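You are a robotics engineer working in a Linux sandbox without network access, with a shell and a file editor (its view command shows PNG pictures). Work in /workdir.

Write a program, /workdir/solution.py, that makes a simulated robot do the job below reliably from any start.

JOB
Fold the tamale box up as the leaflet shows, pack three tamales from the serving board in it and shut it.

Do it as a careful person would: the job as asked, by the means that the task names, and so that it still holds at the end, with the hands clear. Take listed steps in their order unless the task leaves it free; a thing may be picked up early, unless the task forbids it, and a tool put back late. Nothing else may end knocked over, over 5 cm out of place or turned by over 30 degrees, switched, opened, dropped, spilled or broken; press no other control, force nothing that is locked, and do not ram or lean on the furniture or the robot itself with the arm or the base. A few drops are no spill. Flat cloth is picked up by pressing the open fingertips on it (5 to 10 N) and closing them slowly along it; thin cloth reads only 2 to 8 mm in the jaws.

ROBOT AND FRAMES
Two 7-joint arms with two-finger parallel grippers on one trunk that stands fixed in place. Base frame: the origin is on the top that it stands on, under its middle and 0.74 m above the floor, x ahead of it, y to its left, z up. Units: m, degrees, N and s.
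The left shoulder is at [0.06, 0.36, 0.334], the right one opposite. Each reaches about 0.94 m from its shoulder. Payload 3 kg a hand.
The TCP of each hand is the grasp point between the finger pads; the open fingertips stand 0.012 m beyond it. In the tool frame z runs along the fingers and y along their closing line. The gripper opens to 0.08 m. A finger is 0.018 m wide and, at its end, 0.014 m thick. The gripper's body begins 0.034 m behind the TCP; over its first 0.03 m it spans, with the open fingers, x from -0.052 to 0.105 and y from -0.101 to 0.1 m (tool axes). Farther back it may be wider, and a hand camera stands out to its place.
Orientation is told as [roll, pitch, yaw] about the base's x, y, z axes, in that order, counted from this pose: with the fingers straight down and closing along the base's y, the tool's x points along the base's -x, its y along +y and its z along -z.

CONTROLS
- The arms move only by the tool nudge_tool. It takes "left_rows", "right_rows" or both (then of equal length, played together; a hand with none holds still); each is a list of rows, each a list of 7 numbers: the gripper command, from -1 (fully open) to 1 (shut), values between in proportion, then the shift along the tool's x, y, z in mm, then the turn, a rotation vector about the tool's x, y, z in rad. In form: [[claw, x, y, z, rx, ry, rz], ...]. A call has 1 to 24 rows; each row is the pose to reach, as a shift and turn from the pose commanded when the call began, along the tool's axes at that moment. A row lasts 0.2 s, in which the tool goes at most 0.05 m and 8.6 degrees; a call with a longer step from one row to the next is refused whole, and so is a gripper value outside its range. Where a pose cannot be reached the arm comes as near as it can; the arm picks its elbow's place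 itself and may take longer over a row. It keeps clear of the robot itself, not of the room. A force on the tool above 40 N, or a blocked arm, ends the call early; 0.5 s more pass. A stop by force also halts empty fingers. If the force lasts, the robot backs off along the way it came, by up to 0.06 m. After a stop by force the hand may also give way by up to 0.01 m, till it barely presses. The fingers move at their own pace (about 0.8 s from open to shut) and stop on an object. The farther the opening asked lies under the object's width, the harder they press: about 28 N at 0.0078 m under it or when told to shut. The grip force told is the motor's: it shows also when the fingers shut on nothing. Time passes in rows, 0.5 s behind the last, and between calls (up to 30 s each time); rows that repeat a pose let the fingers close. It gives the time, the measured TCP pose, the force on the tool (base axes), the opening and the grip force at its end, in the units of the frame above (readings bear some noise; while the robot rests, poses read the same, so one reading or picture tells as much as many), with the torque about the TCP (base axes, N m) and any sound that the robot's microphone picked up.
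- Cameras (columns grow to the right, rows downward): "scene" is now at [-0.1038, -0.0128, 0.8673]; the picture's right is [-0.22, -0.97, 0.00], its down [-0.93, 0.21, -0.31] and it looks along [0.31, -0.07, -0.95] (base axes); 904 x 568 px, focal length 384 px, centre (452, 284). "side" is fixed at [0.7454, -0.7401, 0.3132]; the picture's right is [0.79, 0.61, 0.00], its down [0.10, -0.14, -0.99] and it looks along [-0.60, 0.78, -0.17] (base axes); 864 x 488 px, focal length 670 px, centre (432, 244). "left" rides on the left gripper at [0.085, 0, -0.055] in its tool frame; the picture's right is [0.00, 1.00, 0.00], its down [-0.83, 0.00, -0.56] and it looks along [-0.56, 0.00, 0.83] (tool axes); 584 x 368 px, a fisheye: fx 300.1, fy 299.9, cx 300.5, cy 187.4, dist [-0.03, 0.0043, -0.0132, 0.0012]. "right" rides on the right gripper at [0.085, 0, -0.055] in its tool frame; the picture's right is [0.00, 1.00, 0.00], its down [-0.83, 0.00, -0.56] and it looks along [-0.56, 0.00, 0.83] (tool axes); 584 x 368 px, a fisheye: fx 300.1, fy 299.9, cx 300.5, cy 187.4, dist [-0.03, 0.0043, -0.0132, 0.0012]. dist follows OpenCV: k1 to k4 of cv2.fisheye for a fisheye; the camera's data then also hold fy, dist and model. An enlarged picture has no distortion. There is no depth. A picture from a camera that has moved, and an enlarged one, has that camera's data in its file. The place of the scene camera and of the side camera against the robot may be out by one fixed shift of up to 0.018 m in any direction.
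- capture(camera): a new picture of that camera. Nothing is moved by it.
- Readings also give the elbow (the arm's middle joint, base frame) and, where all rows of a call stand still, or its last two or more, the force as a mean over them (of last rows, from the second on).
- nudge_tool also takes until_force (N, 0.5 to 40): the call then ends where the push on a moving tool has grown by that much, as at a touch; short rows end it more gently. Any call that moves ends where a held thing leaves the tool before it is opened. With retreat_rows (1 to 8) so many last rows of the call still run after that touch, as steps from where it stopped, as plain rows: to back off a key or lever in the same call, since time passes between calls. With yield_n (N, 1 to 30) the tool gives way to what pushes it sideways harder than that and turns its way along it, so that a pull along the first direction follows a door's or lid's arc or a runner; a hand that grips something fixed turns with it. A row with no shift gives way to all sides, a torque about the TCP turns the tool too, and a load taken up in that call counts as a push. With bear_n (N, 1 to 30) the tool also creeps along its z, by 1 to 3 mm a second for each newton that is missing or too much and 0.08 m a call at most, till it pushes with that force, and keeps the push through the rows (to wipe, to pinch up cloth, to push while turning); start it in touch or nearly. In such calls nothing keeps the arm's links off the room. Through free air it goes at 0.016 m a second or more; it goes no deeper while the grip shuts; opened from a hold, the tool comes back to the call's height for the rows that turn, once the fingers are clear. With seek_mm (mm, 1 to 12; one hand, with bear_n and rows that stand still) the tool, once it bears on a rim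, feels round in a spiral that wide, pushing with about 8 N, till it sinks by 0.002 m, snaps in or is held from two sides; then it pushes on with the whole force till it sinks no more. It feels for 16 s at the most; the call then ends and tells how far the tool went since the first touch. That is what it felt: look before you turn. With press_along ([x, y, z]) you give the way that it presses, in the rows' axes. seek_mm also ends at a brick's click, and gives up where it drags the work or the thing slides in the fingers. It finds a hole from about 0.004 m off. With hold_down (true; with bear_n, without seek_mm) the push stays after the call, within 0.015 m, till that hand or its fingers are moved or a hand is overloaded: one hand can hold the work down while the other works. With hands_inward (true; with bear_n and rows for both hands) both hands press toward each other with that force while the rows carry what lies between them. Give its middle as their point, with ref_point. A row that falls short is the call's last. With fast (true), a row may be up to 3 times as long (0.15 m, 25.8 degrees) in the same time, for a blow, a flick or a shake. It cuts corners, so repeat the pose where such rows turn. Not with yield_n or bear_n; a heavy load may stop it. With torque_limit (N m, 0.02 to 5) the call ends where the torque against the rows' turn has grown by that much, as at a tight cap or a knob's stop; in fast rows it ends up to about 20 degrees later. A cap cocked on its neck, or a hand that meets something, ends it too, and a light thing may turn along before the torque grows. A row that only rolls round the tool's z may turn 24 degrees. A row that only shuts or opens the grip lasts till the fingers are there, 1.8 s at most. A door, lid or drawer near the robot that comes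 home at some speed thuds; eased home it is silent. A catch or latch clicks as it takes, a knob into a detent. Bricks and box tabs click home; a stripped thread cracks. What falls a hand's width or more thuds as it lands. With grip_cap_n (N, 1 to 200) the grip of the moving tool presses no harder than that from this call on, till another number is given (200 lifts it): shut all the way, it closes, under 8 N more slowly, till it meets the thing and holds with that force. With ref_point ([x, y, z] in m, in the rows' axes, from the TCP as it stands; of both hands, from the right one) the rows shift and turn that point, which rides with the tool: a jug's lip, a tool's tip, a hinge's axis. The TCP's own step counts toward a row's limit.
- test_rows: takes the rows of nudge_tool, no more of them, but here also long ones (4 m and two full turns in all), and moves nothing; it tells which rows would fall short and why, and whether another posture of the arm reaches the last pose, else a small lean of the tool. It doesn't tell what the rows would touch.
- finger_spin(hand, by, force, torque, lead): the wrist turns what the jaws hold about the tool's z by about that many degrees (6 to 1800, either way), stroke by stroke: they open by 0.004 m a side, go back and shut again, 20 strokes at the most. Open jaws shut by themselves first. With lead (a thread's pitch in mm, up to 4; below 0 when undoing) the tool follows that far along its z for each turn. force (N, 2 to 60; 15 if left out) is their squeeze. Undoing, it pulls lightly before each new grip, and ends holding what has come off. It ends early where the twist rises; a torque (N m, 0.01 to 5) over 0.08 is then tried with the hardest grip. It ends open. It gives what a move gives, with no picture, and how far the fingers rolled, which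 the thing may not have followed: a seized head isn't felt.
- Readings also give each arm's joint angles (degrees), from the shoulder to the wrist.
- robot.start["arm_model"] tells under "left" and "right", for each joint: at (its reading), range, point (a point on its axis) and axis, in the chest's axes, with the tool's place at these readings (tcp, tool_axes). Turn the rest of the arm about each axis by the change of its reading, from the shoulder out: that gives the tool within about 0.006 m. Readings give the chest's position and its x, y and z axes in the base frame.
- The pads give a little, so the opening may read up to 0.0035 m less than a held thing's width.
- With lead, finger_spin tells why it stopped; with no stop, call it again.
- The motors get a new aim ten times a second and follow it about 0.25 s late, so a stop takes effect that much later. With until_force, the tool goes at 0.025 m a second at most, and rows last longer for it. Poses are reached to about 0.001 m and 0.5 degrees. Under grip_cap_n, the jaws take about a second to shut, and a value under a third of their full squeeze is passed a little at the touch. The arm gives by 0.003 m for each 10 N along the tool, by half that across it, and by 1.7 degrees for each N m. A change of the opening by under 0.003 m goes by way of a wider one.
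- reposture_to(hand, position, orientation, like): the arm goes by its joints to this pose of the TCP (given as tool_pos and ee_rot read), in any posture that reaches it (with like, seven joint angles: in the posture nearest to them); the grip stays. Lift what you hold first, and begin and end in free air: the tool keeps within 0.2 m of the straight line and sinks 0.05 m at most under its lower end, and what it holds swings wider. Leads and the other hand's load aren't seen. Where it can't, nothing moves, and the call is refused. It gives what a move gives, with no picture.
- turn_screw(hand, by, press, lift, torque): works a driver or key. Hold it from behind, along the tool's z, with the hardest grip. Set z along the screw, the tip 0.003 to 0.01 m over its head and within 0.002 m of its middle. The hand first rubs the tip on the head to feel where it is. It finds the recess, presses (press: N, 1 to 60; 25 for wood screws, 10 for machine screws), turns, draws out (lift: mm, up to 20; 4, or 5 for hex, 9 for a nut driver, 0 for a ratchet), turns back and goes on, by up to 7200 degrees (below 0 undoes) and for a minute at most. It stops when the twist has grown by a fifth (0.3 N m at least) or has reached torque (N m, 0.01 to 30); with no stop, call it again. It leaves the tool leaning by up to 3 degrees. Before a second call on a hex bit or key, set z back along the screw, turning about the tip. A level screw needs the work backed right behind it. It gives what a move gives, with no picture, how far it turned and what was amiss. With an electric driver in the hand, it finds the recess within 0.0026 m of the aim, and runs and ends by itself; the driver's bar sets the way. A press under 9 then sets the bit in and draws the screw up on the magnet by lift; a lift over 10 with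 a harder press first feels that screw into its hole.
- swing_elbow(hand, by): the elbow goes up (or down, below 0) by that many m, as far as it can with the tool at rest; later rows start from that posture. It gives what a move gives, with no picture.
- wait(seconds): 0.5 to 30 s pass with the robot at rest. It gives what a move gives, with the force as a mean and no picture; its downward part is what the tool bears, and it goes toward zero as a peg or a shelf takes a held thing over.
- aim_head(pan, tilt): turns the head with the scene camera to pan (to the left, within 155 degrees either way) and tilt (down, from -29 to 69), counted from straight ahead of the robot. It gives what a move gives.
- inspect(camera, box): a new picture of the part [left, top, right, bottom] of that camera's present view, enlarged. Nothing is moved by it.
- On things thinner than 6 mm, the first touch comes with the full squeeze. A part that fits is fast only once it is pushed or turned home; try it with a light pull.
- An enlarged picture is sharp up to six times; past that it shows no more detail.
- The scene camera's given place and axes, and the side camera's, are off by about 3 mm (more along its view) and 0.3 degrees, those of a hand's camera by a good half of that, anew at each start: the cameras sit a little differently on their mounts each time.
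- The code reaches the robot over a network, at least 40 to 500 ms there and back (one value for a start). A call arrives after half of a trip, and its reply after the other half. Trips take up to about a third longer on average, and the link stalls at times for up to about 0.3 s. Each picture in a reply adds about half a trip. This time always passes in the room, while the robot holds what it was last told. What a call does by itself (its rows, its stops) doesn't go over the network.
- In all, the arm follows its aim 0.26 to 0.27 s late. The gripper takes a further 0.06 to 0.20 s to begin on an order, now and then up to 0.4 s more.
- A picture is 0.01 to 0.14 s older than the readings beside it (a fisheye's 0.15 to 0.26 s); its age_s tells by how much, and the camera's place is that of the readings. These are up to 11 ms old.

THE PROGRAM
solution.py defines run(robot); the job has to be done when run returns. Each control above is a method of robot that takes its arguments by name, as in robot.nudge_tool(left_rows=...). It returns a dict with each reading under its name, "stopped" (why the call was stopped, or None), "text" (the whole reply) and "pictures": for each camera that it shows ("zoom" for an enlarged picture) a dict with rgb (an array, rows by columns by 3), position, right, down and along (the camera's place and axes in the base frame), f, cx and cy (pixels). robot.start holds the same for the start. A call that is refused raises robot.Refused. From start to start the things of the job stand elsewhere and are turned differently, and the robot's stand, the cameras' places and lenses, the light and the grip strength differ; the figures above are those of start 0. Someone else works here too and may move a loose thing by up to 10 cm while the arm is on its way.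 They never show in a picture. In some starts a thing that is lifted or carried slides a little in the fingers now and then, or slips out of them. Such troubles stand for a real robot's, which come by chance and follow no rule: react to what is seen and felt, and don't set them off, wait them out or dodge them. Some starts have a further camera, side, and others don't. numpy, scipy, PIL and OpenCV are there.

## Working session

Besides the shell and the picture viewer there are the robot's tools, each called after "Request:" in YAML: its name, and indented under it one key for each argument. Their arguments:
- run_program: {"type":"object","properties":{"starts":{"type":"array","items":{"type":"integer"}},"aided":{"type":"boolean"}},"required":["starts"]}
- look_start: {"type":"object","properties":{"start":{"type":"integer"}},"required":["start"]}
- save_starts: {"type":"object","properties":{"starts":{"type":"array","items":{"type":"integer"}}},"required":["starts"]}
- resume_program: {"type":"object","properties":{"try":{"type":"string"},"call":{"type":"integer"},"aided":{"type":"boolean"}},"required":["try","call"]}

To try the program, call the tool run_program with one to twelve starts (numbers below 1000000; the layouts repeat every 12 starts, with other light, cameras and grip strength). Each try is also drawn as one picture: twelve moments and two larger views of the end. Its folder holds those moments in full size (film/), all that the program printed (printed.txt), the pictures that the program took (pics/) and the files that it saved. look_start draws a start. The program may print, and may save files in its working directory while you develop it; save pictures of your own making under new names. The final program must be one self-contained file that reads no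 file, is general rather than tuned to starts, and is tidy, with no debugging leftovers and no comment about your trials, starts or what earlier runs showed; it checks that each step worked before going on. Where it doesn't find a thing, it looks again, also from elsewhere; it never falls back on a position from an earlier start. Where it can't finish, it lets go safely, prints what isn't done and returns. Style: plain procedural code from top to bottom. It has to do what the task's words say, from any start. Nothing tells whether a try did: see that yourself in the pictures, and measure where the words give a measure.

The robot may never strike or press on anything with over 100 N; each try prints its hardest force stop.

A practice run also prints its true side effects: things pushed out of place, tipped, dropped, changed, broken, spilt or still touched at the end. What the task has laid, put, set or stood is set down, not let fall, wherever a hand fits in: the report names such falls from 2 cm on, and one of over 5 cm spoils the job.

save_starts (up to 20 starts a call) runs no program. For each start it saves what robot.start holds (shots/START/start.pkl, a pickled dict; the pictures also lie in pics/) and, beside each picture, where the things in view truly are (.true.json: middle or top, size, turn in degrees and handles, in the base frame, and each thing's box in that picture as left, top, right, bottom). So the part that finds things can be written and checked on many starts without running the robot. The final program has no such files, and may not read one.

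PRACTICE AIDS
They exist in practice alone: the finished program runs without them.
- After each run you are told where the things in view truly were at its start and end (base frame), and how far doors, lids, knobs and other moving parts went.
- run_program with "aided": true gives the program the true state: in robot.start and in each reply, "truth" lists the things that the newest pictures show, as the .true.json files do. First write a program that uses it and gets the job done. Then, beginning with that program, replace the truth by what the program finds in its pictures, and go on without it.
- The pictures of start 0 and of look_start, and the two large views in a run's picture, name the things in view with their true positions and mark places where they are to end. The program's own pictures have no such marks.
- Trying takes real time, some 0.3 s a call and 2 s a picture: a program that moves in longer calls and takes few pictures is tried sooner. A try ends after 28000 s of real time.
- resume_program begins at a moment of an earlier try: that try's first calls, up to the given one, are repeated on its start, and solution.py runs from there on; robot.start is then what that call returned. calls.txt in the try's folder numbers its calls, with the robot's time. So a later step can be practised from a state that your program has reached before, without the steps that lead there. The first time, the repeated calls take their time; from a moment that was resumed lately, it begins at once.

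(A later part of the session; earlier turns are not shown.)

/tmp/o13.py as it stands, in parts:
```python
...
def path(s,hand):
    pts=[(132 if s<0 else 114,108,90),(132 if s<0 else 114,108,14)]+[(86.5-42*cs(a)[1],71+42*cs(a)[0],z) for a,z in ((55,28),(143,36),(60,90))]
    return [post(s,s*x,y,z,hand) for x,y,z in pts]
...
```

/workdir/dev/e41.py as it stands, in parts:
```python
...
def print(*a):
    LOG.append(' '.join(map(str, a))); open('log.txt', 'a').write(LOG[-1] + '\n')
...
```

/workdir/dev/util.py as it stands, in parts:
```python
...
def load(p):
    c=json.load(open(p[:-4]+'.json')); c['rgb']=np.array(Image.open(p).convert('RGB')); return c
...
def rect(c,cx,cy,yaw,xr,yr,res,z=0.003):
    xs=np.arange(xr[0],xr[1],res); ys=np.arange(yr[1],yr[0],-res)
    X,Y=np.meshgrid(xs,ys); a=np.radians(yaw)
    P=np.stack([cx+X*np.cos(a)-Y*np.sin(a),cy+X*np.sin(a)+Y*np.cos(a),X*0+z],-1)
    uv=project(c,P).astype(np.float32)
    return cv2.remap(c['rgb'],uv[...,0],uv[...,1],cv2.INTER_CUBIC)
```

```bash
cd /workdir/runs; sed -n '/^round/,/^release/p' 082_start18/log.txt | cut -c1-210 | head -36; echo; sed -n '/^CLICKS/,$p' 082_start13/log.txt | cut -c1-220 | head -24
```

```text
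round t=354 F=[-14.3 -174.3 50.3] e=[0.7 -0.3 0.3] f=[0.4 -0.0 -0.7] q4,5=156,-41  | front=38 Ffe=86 Fs=90 Nfe=64 top=36 box=[226.0 132.0 16.0]
r-100,52 t=359 F=[-15.1 -114.7 52.8] e=[-0.1 -0.8 2.2] f=[-1.1 -5.7 8.3] q4,5=151,-42  | front=55 inner=2 Ffe=87 Fs=90 Nfe=74 Ns=70 top=56 box=[226.0 132.0 16.0]
r-74,62 t=361 F=[-29.0 -93.6 58.7] e=[0.8 -0.0 0.8] f=[1.7 -2.4 2.6] q4,5=152,-50  | front=80 inner=2 Ffe=89 Fs=89 Nfe=86 Ns=70 top=44 box=[222.0 135.0 13.0]
r-54,68 t=363 F=[-43.9 -81.5 61.5] e=[0.2 -0.5 0.7] f=[2.8 -2.7 1.7] q4,5=151,-65  | front=90 inner=2 Ffe=90 Fs=89 Nfe=102 Ns=72 top=44 box=[221.0 135.0 13.0]
r-36,66 t=366 F=[-44.8 -66.0 58.1] e=[-0.7 -1.0 -0.2] f=[-2.1 -5.3 2.7] q4,5=151,-55  | front=91 inner=5 Ffe=90 Fs=89 Nfe=108 Ns=77 top=60 box=[218.0 141.0 9.0]
r-24,58 t=367 F=[-44.3 -58.0 51.3] e=[-0.4 -0.2 2.3] f=[-0.6 -6.1 10.0] q4,5=150,-54  | front=91 inner=6 Ffe=90 Fs=90 Nfe=102 Ns=89 top=85 box=[217.0 143.0 8.0]
r-22,44 t=369 F=[-43.9 -55.7 38.7] e=[0.2 1.0 2.0] f=[0.7 0.2 4.5] q4,5=149,-50  | front=90 inner=20 Ffe=90 Fs=90 Nbe=-12 Nfe=90 Ns=90 top=97 box=[223.0 135.0 14.0]
r-26,32 t=371 F=[-43.8 -57.4 29.6] e=[0.6 1.3 2.2] f=[0.1 1.6 3.8] q4,5=148,-44  | front=90 inner=31 Ffe=90 Fs=90 Nbe=-12 Nfe=90 Ns=90 top=98 box=[227.0 131.0 16.0]
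r-32,22 t=373 F=[-44.5 -61.7 21.4] e=[0.2 -0.2 1.5] f=[0.5 1.4 3.5] q4,5=147,-42  | front=90 inner=48 Ffe=90 Fs=90 Nbe=-12 Nfe=90 Ns=90 top=98 box=[227.0 131.0 17.0]
r-42,21.5 t=375 F=[-44.7 -66.2 22.5] e=[0.3 0.3 1.0] f=[0.6 1.8 -0.0] q4,5=146,-39  | front=90 inner=61 Ffe=90 Fs=90 Nbe=-12 Nfe=90 Ns=90 top=97 box=[227.0 130.0 17.0] tilt=1
shut t=379 F=[-44.6 -70.3 25.4] e=[0.4 1.2 0.9] f=[1.9 4.0 -0.2] q4,5=147,-40  | front=89 inner=74 Ffe=90 Fs=90 Nbe=-12 Nfe=90 Ns=90 top=89 box=[227.0 128.0 17.0] tilt=1
OPENING 19.099999999999998
CLICKS 0
open t=380 F=[-44.6 -66.5 22.2] e=[0.4 -0.5 0.2] f=[-0.3 1.0 1.7] q4,5=146,-39  | front=88 inner=62 Ffe=90 Fs=90 Nbe=-12 Nfe=90 Ns=90 top=91 box=[228.0 130.0 17.0]
shut t=384 F=[-45.5 -70.6 25.4] e=[-0.5 0.9 -0.1] f=[0.7 2.4 0.5] q4,5=147,-39  | front=89 inner=88 Ffe=90 Fs=90 Nbe=-12 Nfe=90 Ns=89 top=80 box=[227.0 130.0 17.0] tilt=1
OPENING 16.2
CLICKS 0
open t=386 F=[-45.0 -65.9 21.7] e=[-0.0 0.1 -0.3] f=[-0.9 1.2 0.6] q4,5=146,-39  | front=88 inner=71 Ffe=90 Fs=90 Nbe=-12 Nfe=89 Ns=89 top=82 box=[227.0 130.0 17.0]
shut t=390 F=[-45.1 -71.0 26.9] e=[-0.1 0.5 0.4] f=[0.7 2.5 -0.3] q4,5=147,-39  | front=89 inner=94 Ffe=90 Fs=90 Nfe=90 Ns=88 top=76 box=[227.0 130.0 17.0] tilt=1
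OPENING 14.7
CLICKS 0
open t=392 F=[-44.8 -66.1 22.2] e=[0.2 -0.1 0.2] f=[-0.2 1.0 -0.3] q4,5=146,-39  | front=88 inner=75 Ffe=90 Fs=90 Nbe=-12 Nfe=89 Ns=88 top=80 box=[227.0 131.0 17.0]
shut t=397 F=[-44.9 -71.4 28.6] e=[0.1 0.1 1.1] f=[-0.8 0.2 -0.3] q4,5=147,-39  | front=90 inner=107 Ffe=90 Fs=91 Nfe=90 Ns=88 top=70 box=[227.0 131.0 16.0] tilt=2
OPENING 10.8
CLICKS 0
open t=398 F=[-44.8 -65.6 22.7] e=[0.2 0.4 0.7] f=[0.3 0.7 -0.4] q4,5=146,-38  | front=90 inner=108 Ffe=90 Fs=90 Nbe=-12 Nfe=90 Ns=88 top=70 box=[226.0 132.0 16.0]
aside t=407 F=[4.0 -378.0 190.2] e=[-0.0 -0.2 0.2] f=[0.0 0.0 -0.4] q4,5=161,-30  | Nbe=-12 box=[226.0 132.0 16.0]
carry t=412 L=[88.0 48.1 24.0] e=[1.5 0.1 0.5] f=[0.2 -0.2 -0.2] q4,5=149,-68  | Nbe=-12 box=[192.0 -20.0 5.0] tilt=1
release t=416 L=[96.4 48.8 85.4] e=[-0.1 0.8 -1.1] f=[0.5 -0.1 -0.2] q4,5=154,-48  | box=[192.0 -20.0 5.0]

CLICKS 0
open t=314 F=[-44.8 -66.8 19.4] e=[0.2 -0.8 -2.6] f=[-0.7 1.1 0.9] q4,5=146,-40  | front=88 inner=69 Ffe=90 Fs=90 Nfe=90 Ns=89 top=86 box=[230.0 129.0 17.0] tilt=1
shut t=318 F=[-44.6 -72.3 23.2] e=[0.4 -0.8 -2.3] f=[-0.7 1.8 -0.1] q4,5=147,-41  | back=2 front=89 inner=96 Ffe=90 Fs=90 Nfe=90 Ns=88 top=75 box=[230.0 129.0 17.0] tilt=2
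OPENING 15.0
CLICKS 0
open t=319 F=[-44.8 -66.9 19.5] e=[0.2 -0.9 -2.5] f=[-0.9 1.1 0.4] q4,5=146,-41  | front=88 inner=78 Ffe=90 Fs=90 Nfe=89 Ns=88 top=78 box=[229.0 130.0 17.0] tilt=1
shut t=323 F=[-46.0 -72.5 23.3] e=[-1.0 -1.0 -3.2] f=[-0.6 0.2 -0.7] q4,5=147,-40  | front=90 inner=108 Ffe=90 Fs=90 Nfe=90 Ns=88 top=73 box=[228.0 131.0 16.0] tilt=1
OPENING 9.299999999999999
light t=325 F=[-45.5 -72.3 23.5] e=[-0.5 -0.8 -3.0] f=[-1.1 -1.4 -1.1] q4,5=147,-40  | front=90 inner=107 Ffe=90 Fs=90 Nfe=90 Ns=88 top=73 box=[229.0 131.0 16.0] tilt=1
OPENING 0.0097 9.7
down t=329 F=[-44.2 -71.9 11.8] e=[0.0 0.0 0.0] f=[-0.9 0.2 0.4] q4,5=146,-42 touch | front=90 inner=94 Ffe=90 Fs=90 Nfe=90 Ns=89 top=86 box=[229.0 132.0 16.0]
CLICKS 2
open t=330 F=[-44.8 -66.0 22.7] e=[0.2 -0.0 0.7] f=[0.1 0.5 -0.2] q4,5=146,-40  | front=90 inner=94 Ffe=90 Fs=90 Nfe=90 Ns=89 top=86 box=[229.0 132.0 16.0]
aside t=338 F=[3.8 -377.6 190.2] e=[-0.2 0.1 0.2] f=[-0.3 0.5 -0.1] q4,5=161,-30  | box=[229.0 132.0 16.0]
carry t=343 L=[85.9 47.8 23.5] e=[-0.6 -0.2 0.0] f=[-0.3 -0.1 -0.1] q4,5=149,-67  | Nbe=-10 box=[190.0 -20.0 5.0] tilt=1
release t=346 L=[95.7 48.5 86.5] e=[-0.8 0.5 0.0] f=[0.0 0.0 0.3] q4,5=154,-45  | box=[190.0 -20.0 5.0]
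aside t=350 L=[162.6 196.6 270.3] e=[-0.2 0.1 0.3] f=[-0.6 -0.2 0.4] q4,5=152,-19  | box=[190.0 -20.0 5.0]
LOCATE box=[190.0 -20.0 5.0]
pinch t=360 F=[87.1 -45.5 25.5] e=[0.6 -0.5 0.0] f=[0.2 -0.1 0.1] q4,5=151,-87  | Nbe=-10 box=[191.0 -20.0 5.0]
carry t=362 F=[87.5 -45.9 25.6] e=[1.0 -0.9 0.1] f=[0.1 0.0 -0.2] q4,5=155,-76  | back=-2 Nbe=-10 box=[191.0 -20.0 5.0] tilt=1
carry t=366 F=[85.7 -44.8 25.9] e=[-0.8 0.2 0.4] f=[0.3 0.3 1.0] q4,5=150,-72  | Nbe=-10 box=[280.0 -149.0 33.0] tilt=7
ear60 t=375 L=[23.6 92.6 24.9] e=[-0.1 0.6 0.5] f=[0.4 0.4 -0.1] q4,5=143,-86  | Fbe=8 Nbe=-10 box=[280.0 -150.0 33.0] tilt=7
earmax t=379 L=[47.8 36.4 31.1] e=[0.4 0.1 0.7] f=[0.1 -0.2 0.3] q4,5=134,-83  | Fbe=8 Nbe=-10 box=[281.0 -149.0 33.0] tilt=7
earoff t=382 L=[26.6 95.8 88.7] e=[0.1 -0.5 0.7] f=[-0.1 -0.0 -1.0] q4,5=146,-73  | Fbe=8 Nbe=-10 box=[280.0 -149.0 33.0] tilt=7
```

```bash
cd /workdir; cat dev/util.py dev/mont.py; cat > /tmp/v.py <<'E'
import sys,pickle,cv2,numpy as np
L=pickle.load(open(f'/workdir/runs/{sys.argv[1]}/looks.pkl','rb'))
if len(sys.argv)==2:
    for i,l in enumerate(L): print(i,l['tag'],list(l['pics']),round(l['t']),end=' | ')
    sys.exit()
ims=[]
for a in sys.argv[4:]:
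    i,c=int(a[:-1]),a[-1]; im=cv2.imdecode(L[i]['pics'][c]['rgb'],1)[...,::-1]; w=int(sys.argv[3])
    im=cv2.resize(im,(w,int(w*0.66)),interpolation=cv2.INTER_AREA); im=np.ascontiguousarray(im); cv2.putText(im,a+' '+L[i]['tag'],(5,18),0,0.6,(0,255,255),2); ims.append(im)
n=int(sys.argv[2])
while len(ims)%n: ims.append(ims[0]*0)
cv2.imwrite('/tmp/m.png',np.vstack([np.hstack(ims[i:i+n]) for i in range(0,len(ims),n)]))
E
python3 /tmp/v.py 082_start31; python3 /tmp/v.py 082_start31 3 600 0S 0L 1F 2F 3L 4S 6S 7S 8S
```

```text
import numpy as np, json, cv2
from PIL import Image
def load(p):
    c=json.load(open(p[:-4]+'.json')); c['rgb']=np.array(Image.open(p).convert('RGB')); return c
def project(c,P):
    P=np.asarray(P,float)
    d=P-np.array(c['position']); x=d@np.array(c['right']); y=d@np.array(c['down']); z=d@np.array(c['along'])
    if c.get('model')=='fisheye':
        r=np.hypot(x,y)+1e-12; th=np.arctan2(r,z); k=c['dist']
        td=th*(1+k[0]*th**2+k[1]*th**4+k[2]*th**6+k[3]*th**8)
        return np.stack([c['f']*td*x/r+c['cx'],c['fy']*td*y/r+c['cy']],-1)
    return np.stack([c['f']*x/z+c['cx'],c['f']*y/z+c['cy']],-1)
def rect(c,cx,cy,yaw,xr,yr,res,z=0.003):
    xs=np.arange(xr[0],xr[1],res); ys=np.arange(yr[1],yr[0],-res)
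    X,Y=np.meshgrid(xs,ys); a=np.radians(yaw)
    P=np.stack([cx+X*np.cos(a)-Y*np.sin(a),cy+X*np.sin(a)+Y*np.cos(a),X*0+z],-1)
    uv=project(c,P).astype(np.float32)
    return cv2.remap(c['rgb'],uv[...,0],uv[...,1],cv2.INTER_CUBIC)
import sys
from PIL import Image
def mont(files,cols=2,w=None,out='/tmp/m.png'):
    ims=[Image.open(f).convert('RGB') for f in files]
    w=w or max(i.width for i in ims)
    ims=[i.resize((w,int(i.height*w/i.width)),Image.LANCZOS) for i in ims]
    h=max(i.height for i in ims); rows=(len(ims)+cols-1)//cols
    W=Image.new('RGB',(w*cols,h*rows))
    for k,i in enumerate(ims): W.paste(i,((k%cols)*w,(k//cols)*h))
    W.save(out)
if __name__=='__main__': mont(sys.argv[3:],int(sys.argv[1]),int(sys.argv[2]))
0 L1 ['S', 'L'] 4 | 1 F1 ['F'] 6 | 2 F2 ['F'] 9 | 3 L2 ['L'] 28 | 4 locate ['S', 'L', 'F'] 45 | 5 locate ['S', 'L', 'F'] 57 | 6 locate ['S', 'L', 'F'] 106 | 7 locate ['S', 'L', 'F'] 130 | 8 locate ['S', 'L', 'F'] 190 | 9 ear ['L', 'F'] 219 | 10 ear ['L', 'F'] 237 | 11 front ['S', 'L', 'F'] 247 | 12 round ['L', 'F'] 283 | 13 seated ['L', 'F'] 316 | 14 locate ['S', 'L', 'F'] 334 | 15 ear ['L', 'F'] 366 | 16 ear ['L', 'F'] 383 | 17 locate ['S', 'L', 'F'] 398 | 18 locate ['S', 'L', 'F'] 450 | 19 locate ['S', 'L', 'F'] 506 | 20 flap ['L', 'F'] 537 | 21 locate ['S', 'L', 'F'] 596 | 22 board ['S', 'L', 'F'] 596 | 23 tamale ['L'] 604 | 24 packed ['L'] 621 | 25 tamale ['L'] 624 | 26 packed ['L'] 642 | 27 tamale ['L'] 655 | 28 packed ['L'] 673 | 29 locate ['S', 'L', 'F'] 681 | 30 astride ['S', 'L', 'F'] 713 | 31 away ['S', 'L', 'F'] 728 | 32 locate ['S', 'L', 'F'] 741 | 
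```

View /tmp/m.png

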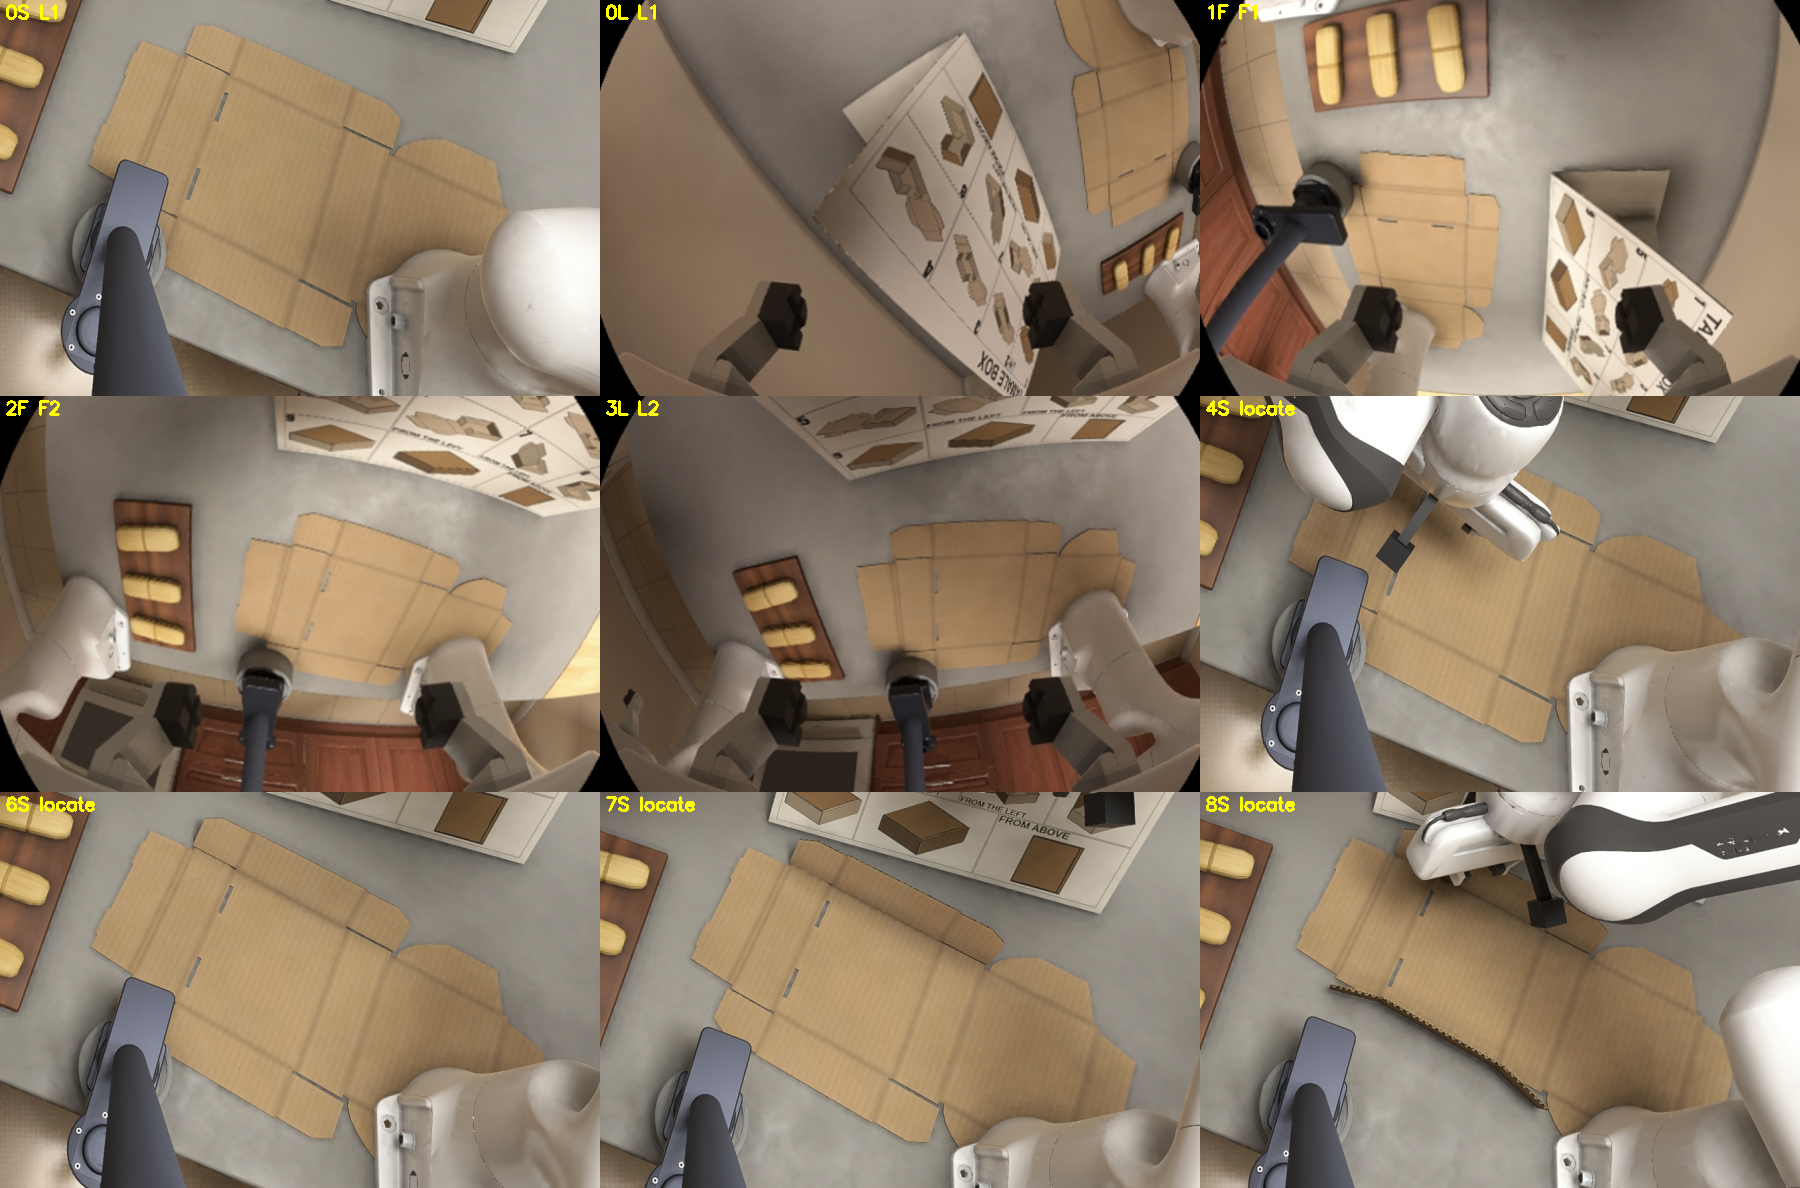

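```bash
cd /workdir; python3 /tmp/v.py 082_start31 4 480 11S 11F 12F 13F 14S 15L 17S 18S 19S 20L 21S 23L 29S 30S 31S 32S
```

```text
(no output)
```

View /tmp/m.png

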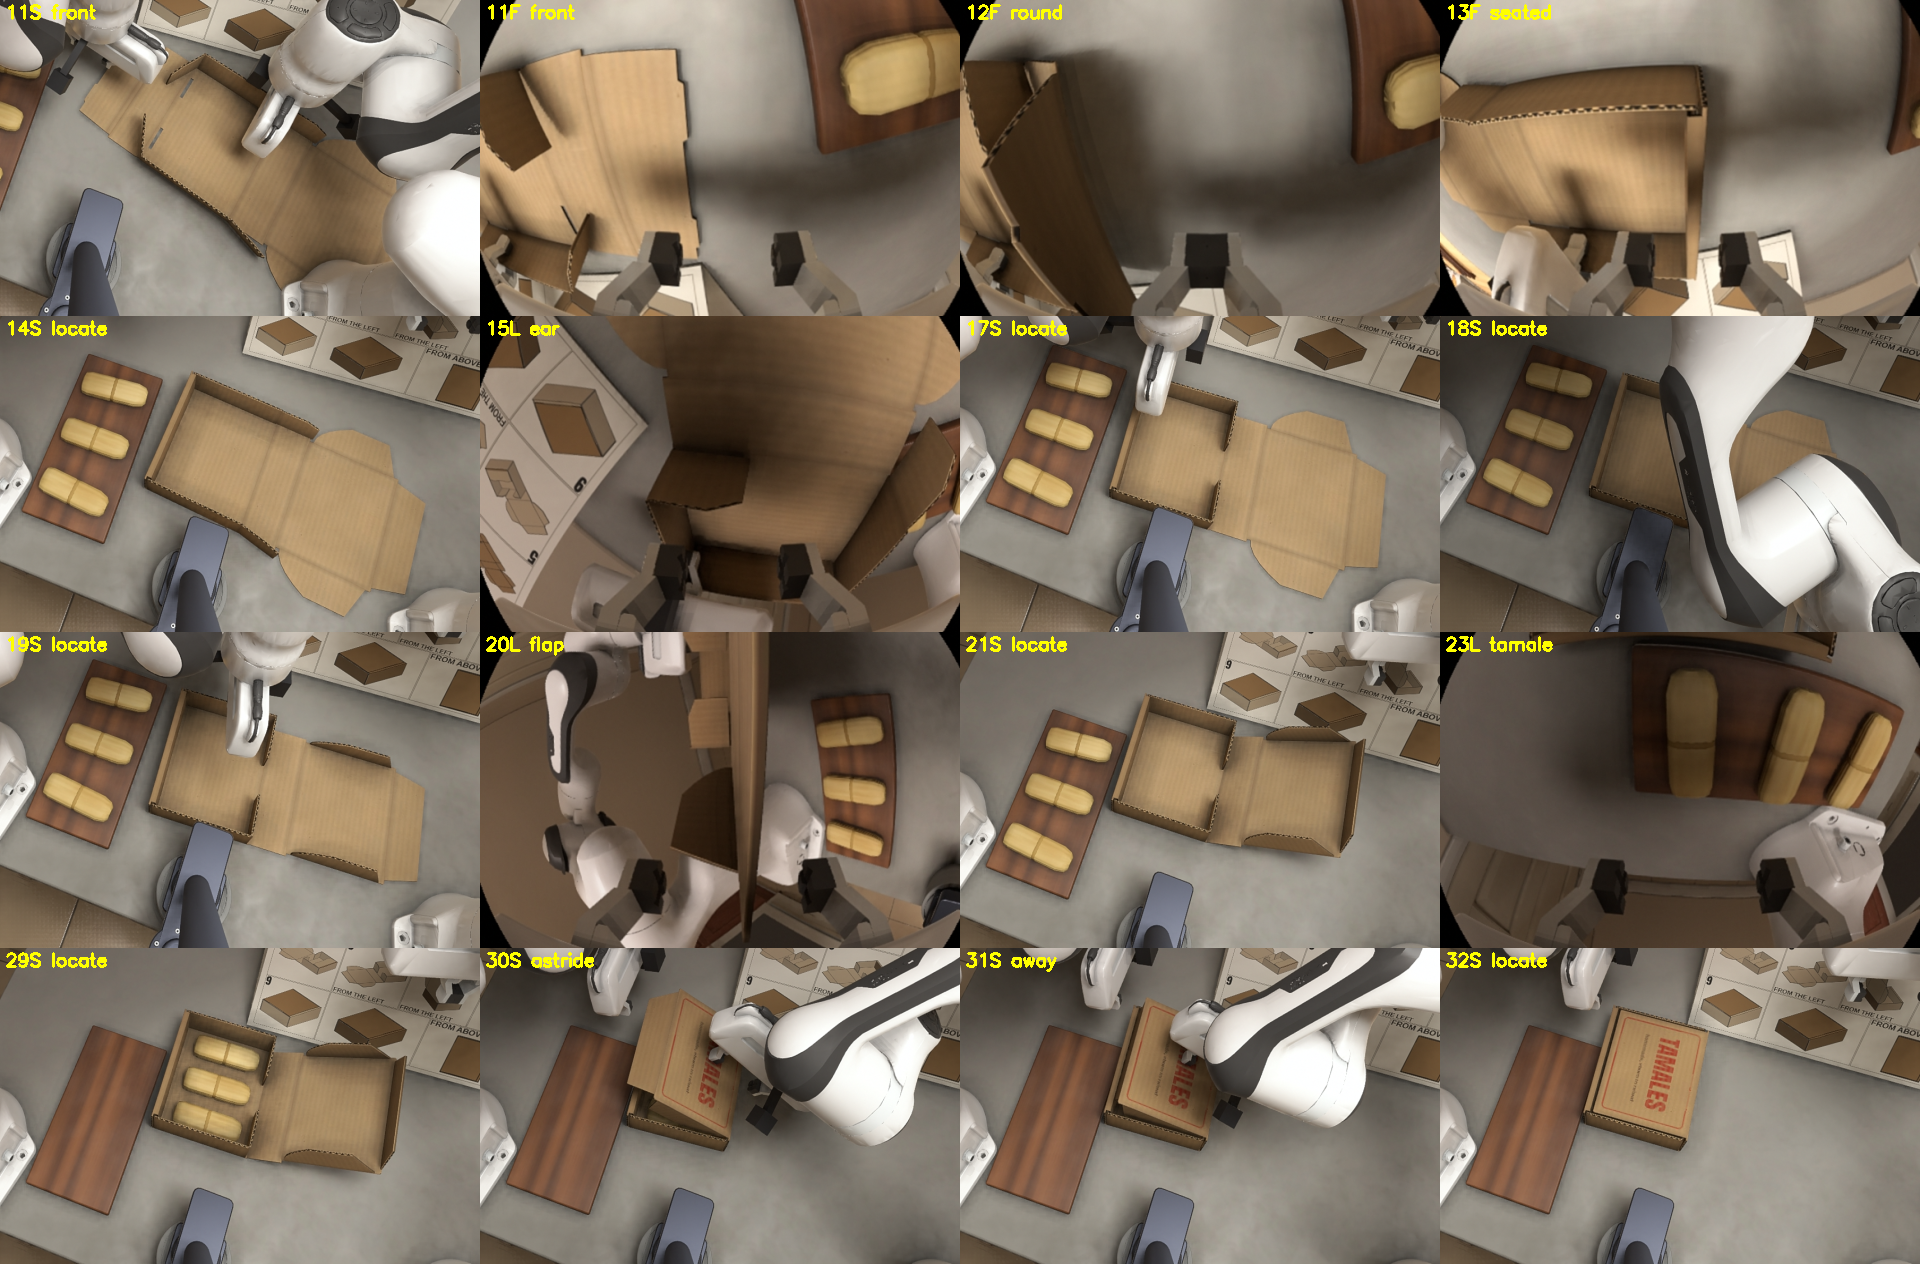

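```bash
cd /workdir; python3 - <<'E'
import pickle
L=pickle.load(open('runs/082_start12/looks.pkl','rb'))
l=[l for l in L if l['tag']=='locate'][0]
for t in l['truth']: print({k:v for k,v in t.items() if k not in('box',)})
for c,p in l['pics'].items(): print(c,{k:v for k,v in p.items() if k!='rgb'})
E
grep -A14 -m1 '^take' runs/082_start16/log.txt | cut -c1-150; grep -E '^\[\(' runs/082_start16/log.txt; python3 - <<'E'
import pickle
L=pickle.load(open('/workdir/runs/082_start16/looks.pkl','rb'))
for l in L:
    if l['tag'] in('board','tamale','packed'): print(l['tag'],l['t'],[(t['centre'],t['yaw']) for t in l['truth'] if t['name']=='tamale'])
E
```

```text
{'name': 'tamale box', 'centre': [0.153, 0.098, 0.002], 'size': [0.173, 0.148, 0.003], 'yaw': -8.0, 'tilt': 0, 'foot_top_z': [0.0, 0.003]}
{'name': 'tamale', 'centre': [0.072, -0.195, 0.022], 'size': [0.036, 0.104, 0.02], 'yaw': 5.0, 'tilt': 0, 'foot_top_z': [0.012, 0.032]}
{'name': 'tamale box inside', 'top': [0.153, 0.1, 0.003], 'size': [0.146, 0.111], 'yaw': -8.0}
{'name': 'tamale', 'centre': [0.154, -0.195, 0.022], 'size': [0.036, 0.104, 0.02], 'yaw': 0.0, 'tilt': 0, 'foot_top_z': [0.012, 0.032]}
{'name': 'tamale', 'centre': [0.236, -0.195, 0.022], 'size': [0.036, 0.104, 0.02], 'yaw': -5.0, 'tilt': 0, 'foot_top_z': [0.012, 0.032]}
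{'name': 'tamale box front wall', 'centre': [0.139, -0.002, 0.002], 'moves': 'turns', 'axis': [-0.99, 0.13, 0.0], 'pivot': [0.143, 0.025, 0.002], 'now': -0.0, 'shut_open': [90.0, 0.0]}
{'name': 'tamale box right side', 'centre': [0.265, 0.083, 0.002], 'moves': 'turns', 'axis': [-0.13, -0.99, 0.0], 'pivot': [0.239, 0.087, 0.002], 'now': -0.0, 'shut_open': [90.0, 0.0]}
{'name': 'tamale box wall top', 'centre': [0.135, -0.031, 0.002], 'moves': 'turns', 'axis': [-0.99, 0.13, 0.0], 'pivot': [0.136, -0.028, 0.002], 'now': -0.0, 'shut_open': [90.0, 0.0]}
{'name': 'tamale box right front ear', 'centre': [0.251, -0.016, 0.002], 'handles': [[0.244, -0.038, 0.002]], 'moves': 'turns', 'axis': [-0.99, 0.13, 0.0], 'pivot': [0.256, 0.013, 0.002], 'now': -0.0, 'shut_open': [90.0, 0.0]}
{'name': 'tamale box back wall', 'centre': [0.166, 0.198, 0.002], 'moves': 'turns', 'axis': [0.99, -0.13, 0.0], 'pivot': [0.163, 0.172, 0.002], 'now': -0.0, 'shut_open': [90.0, 0.0]}
{'name': 'tamale box inner wall', 'centre': [0.131, -0.06, 0.002], 'handles': [[0.129, -0.078, 0.002]], 'moves': 'turns', 'axis': [-0.99, 0.13, 0.0], 'pivot': [0.135, -0.034, 0.002], 'now': -0.0, 'shut_open': [90.0, 0.0]}
{'name': 'tamale box left side', 'centre': [0.041, 0.114, 0.002], 'moves': 'turns', 'axis': [0.13, 0.99, 0.0], 'pivot': [0.067, 0.11, 0.002], 'now': -0.0, 'shut_open': [90.0, 0.0]}
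{'name': 'tamale box left front ear', 'centre': [0.027, 0.014, 0.002], 'handles': [[0.035, -0.01, 0.002]], 'moves': 'turns', 'axis': [-0.99, 0.13, 0.0], 'pivot': [0.031, 0.044, 0.002], 'now': -0.0, 'shut_open': [90.0, 0.0]}
{'name': 'tamale box right back ear', 'centre': [0.278, 0.182, 0.002], 'handles': [[0.277, 0.205, 0.002]], 'moves': 'turns', 'axis': [0.99, -0.13, 0.0], 'pivot': [0.275, 0.153, 0.002], 'now': 0.0, 'shut_open': [90.0, 0.0]}
{'name': 'tamale box left back ear', 'centre': [0.054, 0.213, 0.002], 'handles': [[0.068, 0.234, 0.002]], 'moves': 'turns', 'axis': [0.99, -0.13, 0.0], 'pivot': [0.05, 0.184, 0.002], 'now': 0.0, 'shut_open': [90.0, 0.0]}
{'name': 'tamale box lid', 'centre': [0.179, 0.293, 0.002], 'moves': 'turns', 'axis': [0.99, -0.13, 0.0], 'pivot': [0.17, 0.224, 0.002], 'now': 0.0, 'shut_open': [90.0, 0.0]}
S {'position': array([-0.104 ,  0.0136,  0.8673]), 'right': array([ 0.2355, -0.9719,  0.    ]), 'down': array([-0.9228, -0.2236, -0.3139]), 'along': array([ 0.3051,  0.0739, -0.9495]), 'f': 1123.3, 'cx': 539.3, 'cy': 279.2, 'age_s': 0.04}
L {'position': array([0.2748, 0.2199, 0.3563]), 'right': array([ 0.3318,  0.9393, -0.0876]), 'down': array([ 0.896 , -0.2848,  0.3406]), 'along': array([ 0.2949, -0.1916, -0.9361]), 'f': 300.1, 'cx': 300.5, 'cy': 187.4, 'fy': 299.9, 'dist': array([-0.03  ,  0.0043, -0.0132,  0.0012]), 'model': 'fisheye', 'age_s': 0.201}
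F {'position': array([0.0909, 0.041 , 0.1675]), 'right': array([-0.3383,  0.9411, -0.0016]), 'down': array([0.7782, 0.2807, 0.5619]), 'along': array([ 0.5292,  0.1888, -0.8273]), 'f': 300.1, 'cx': 300.5, 'cy': 187.4, 'fy': 299.9, 'dist': array([-0.03  ,  0.0043, -0.0132,  0.0012]), 'model': 'fisheye', 'age_s': 0.22}
take t=694 L=[-10.5 -151.5 18.3] e=[0.2 1.0 0.3] f=[0.2 -0.2 0.2] q4,5=122,-26  | back=33 Fbe=90 Nbe=91 box=[244.0 -43.0 -2.0]
0.0334
   STOP lifted in row 11 (right hand): the held thing left the tool; the commanded pose is now the measured 1
lifted t=698 L=[-10.9 -152.0 129.5] e=[-0.2 0.4 -0.5] f=[-0.6 -0.3 -0.6] q4,5=126,-16  | back=33 Fbe=90 Nbe=91 box=[244.0 -43.0 -2.0]
0.0242
laid t=704 L=[36.0 3.5 9.7] e=[-1.0 0.5 0.2] f=[-0.1 -0.3 1.4] q4,5=145,-21  | back=33 Fbe=90 Fwg=96 Nbe=91 box=[244.0 -43.0 -2.0]
up t=708 L=[37.5 2.0 130.5] e=[0.5 -1.0 0.5] f=[0.6 -0.3 -0.4] q4,5=149,2  | back=33 Fbe=90 Fwg=96 Nbe=91 box=[245.0 -43.0 -2.0]
take t=718 L=[-92.7 -155.4 18.4] e=[-0.1 -0.1 0.4] f=[0.0 -0.0 0.2] q4,5=126,-31  | back=33 Fbe=90 Nbe=91 box=[245.0 -43.0 -2.0]
0.0335
lifted t=722 L=[-92.2 -155.6 129.7] e=[0.4 -0.2 -0.3] f=[0.0 0.2 -0.5] q4,5=129,-18  | back=33 Fbe=90 Nbe=91 box=[245.0 -43.0 -2.0]
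0.0335
laid t=728 L=[-37.0 2.1 9.5] e=[-0.0 -0.9 -0.0] f=[-0.1 0.9 4.8] q4,5=151,-26  | back=33 Fbe=90 Nbe=91 box=[244.0 -43.0 -2.0]
up t=732 L=[-36.0 4.5 129.2] e=[1.0 1.5 -0.8] f=[-0.1 0.2 0.6] q4,5=156,11  | back=33 Fbe=90 Nbe=91 Nwg=94 box=[244.0 -43.0 -2.0]
spread t=740 L=[0.6 3.6 9.2] e=[0.6 0.6 0.2] f=[-0.1 0.0 0.1] q4,5=143,-36  | back=32 Fbe=90 Nbe=91 box=[242.0 -43.0 -2.0]
take t=752 L=[-173.9 -158.1 17.6] e=[0.7 0.1 -0.4] f=[-0.0 -0.1 0.0] q4,5=126,-35  | back=32 Fbe=90 Nbe=91 box=[242.0 -43.0 -2.0]
[('[-0.1 3.0 13.0]', -2.0), ('[-12.6 -153.5 22.0]', -5.0), ('[-53.1 2.1 13.0]', -2.0)]
board 676.5 [([0.064, 0.195, 0.022], 175.0), ([0.228, 0.195, 0.022], -175.0), ([0.146, 0.195, 0.022], -180.0)]
tamale 687.1 [([0.064, 0.195, 0.022], 175.0), ([0.228, 0.195, 0.022], -175.0), ([0.146, 0.195, 0.022], -180.0)]
packed 708.3 [([0.226, 0.196, 0.022], -175.0), ([0.064, 0.195, 0.022], 175.0), ([0.146, 0.195, 0.022], -180.0)]
tamale 712.1 [([0.226, 0.196, 0.022], -175.0), ([0.064, 0.195, 0.022], 175.0), ([0.146, 0.195, 0.022], -180.0)]
packed 732.4 [([0.226, 0.196, 0.022], -175.0), ([0.207, 0.04, 0.013], -178.0), ([0.064, 0.195, 0.022], 175.0)]
tamale 746.2 [([0.226, 0.196, 0.022], -175.0), ([0.191, 0.039, 0.013], -178.0), ([0.064, 0.195, 0.022], 175.0)]
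packed 766.7 [([0.226, 0.196, 0.022], -175.0), ([0.191, 0.039, 0.013], -178.0), ([0.244, 0.04, 0.013], -178.0)]
```

```bash
cd /workdir; export OMP_NUM_THREADS=1; python3 - <<'E'
import pickle,glob,numpy as np,json,collections,cv2,sys
sys.path.insert(0,'dev'); from util import *
D=collections.defaultdict(list); C=collections.defaultdict(list)
for f in glob.glob('runs/082*/looks.pkl'):
  for l in pickle.load(open(f,'rb')):
    T={t['name']:t for t in l['truth']}
    b=T.get('tamale box')
    if not b or b['tilt']: continue
    a=np.radians(b['yaw']); R=np.array([[np.cos(a),np.sin(a),0],[-np.sin(a),np.cos(a),0],[0,0,1]])
    if any(abs(T.get('tamale box '+k,{'now':0})['now'])>1 for k in ('left side','right side')): 
        keys=[k for k in T if 'lid' in k and abs(T.get('tamale box back wall',{'now':9})['now'])<1]
    else: keys=T
    for k in keys:
        t=T[k]
        if 'pivot' in t:
            D[k].append(R@(np.array(t['pivot'])-b['centre'])*1000)
            if abs(t['now'])<1: C[k].append(R@(np.array(t['centre'])-b['centre'])*1000)
for k in sorted(D): print(k[11:],len(D[k]),np.mean(D[k],0).round(1),np.mean(C[k],0).round(1) if C[k] else '')
L=pickle.load(open('runs/082_start31/looks.pkl','rb'))
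ims=[]
for i in (0,14):
    l=L[i]; c=dict(l['pics']['S']); c['rgb']=cv2.imdecode(c['rgb'],1)[...,::-1]; b=[t for t in l['truth'] if t['name']=='tamale box'][0]
    ims.append(rect(c,*b['centre'][:2],b['yaw'],(-.16,.16),(-.21,.14) if i==0 else (-.02,.33),0.0004))
cv2.imwrite('/tmp/m.png',np.hstack(ims))
E
```

```text
back wall 62 [-0.2 74.2  0. ] [-1.000e-01  1.008e+02  0.000e+00]
front wall 80 [  0.1 -74.    0. ] [  -0.  -100.8    0. ]
inner wall 80 [   0.2 -133.9    0. ] [   0. -160.    0.]
left back ear 78 [-113.8   70.6    0. ] [-113.2  100.     0. ]
left front ear 78 [-113.7  -70.7    0. ] [-112.9 -100.1    0. ]
left lid wing 75 [-82.1 196.3   0. ] [-102.2  199.4    0. ]
left side 74 [-86.5  -0.    0. ] [-113.1    0.     0. ]
lid 62 [  0. 127.   0.] [-1.000e-01  1.963e+02  0.000e+00]
lid flap 21 [-2.000e-01  2.652e+02  0.000e+00] [  0.  287.3   0. ]
right back ear 56 [113.7  70.7   0. ] [113. 100.   0.]
right front ear 67 [113.7 -70.6   0. ] [ 113. -100.    0.]
right lid wing 28 [ 82.  196.2   0. ] [102.1 199.3   0. ]
right side 57 [86.5  0.   0. ] [ 1.131e+02 -1.000e-01  0.000e+00]
wall top 80 [ 1.000e-01 -1.271e+02  0.000e+00] [ 1.000e-01 -1.306e+02  0.000e+00]
```

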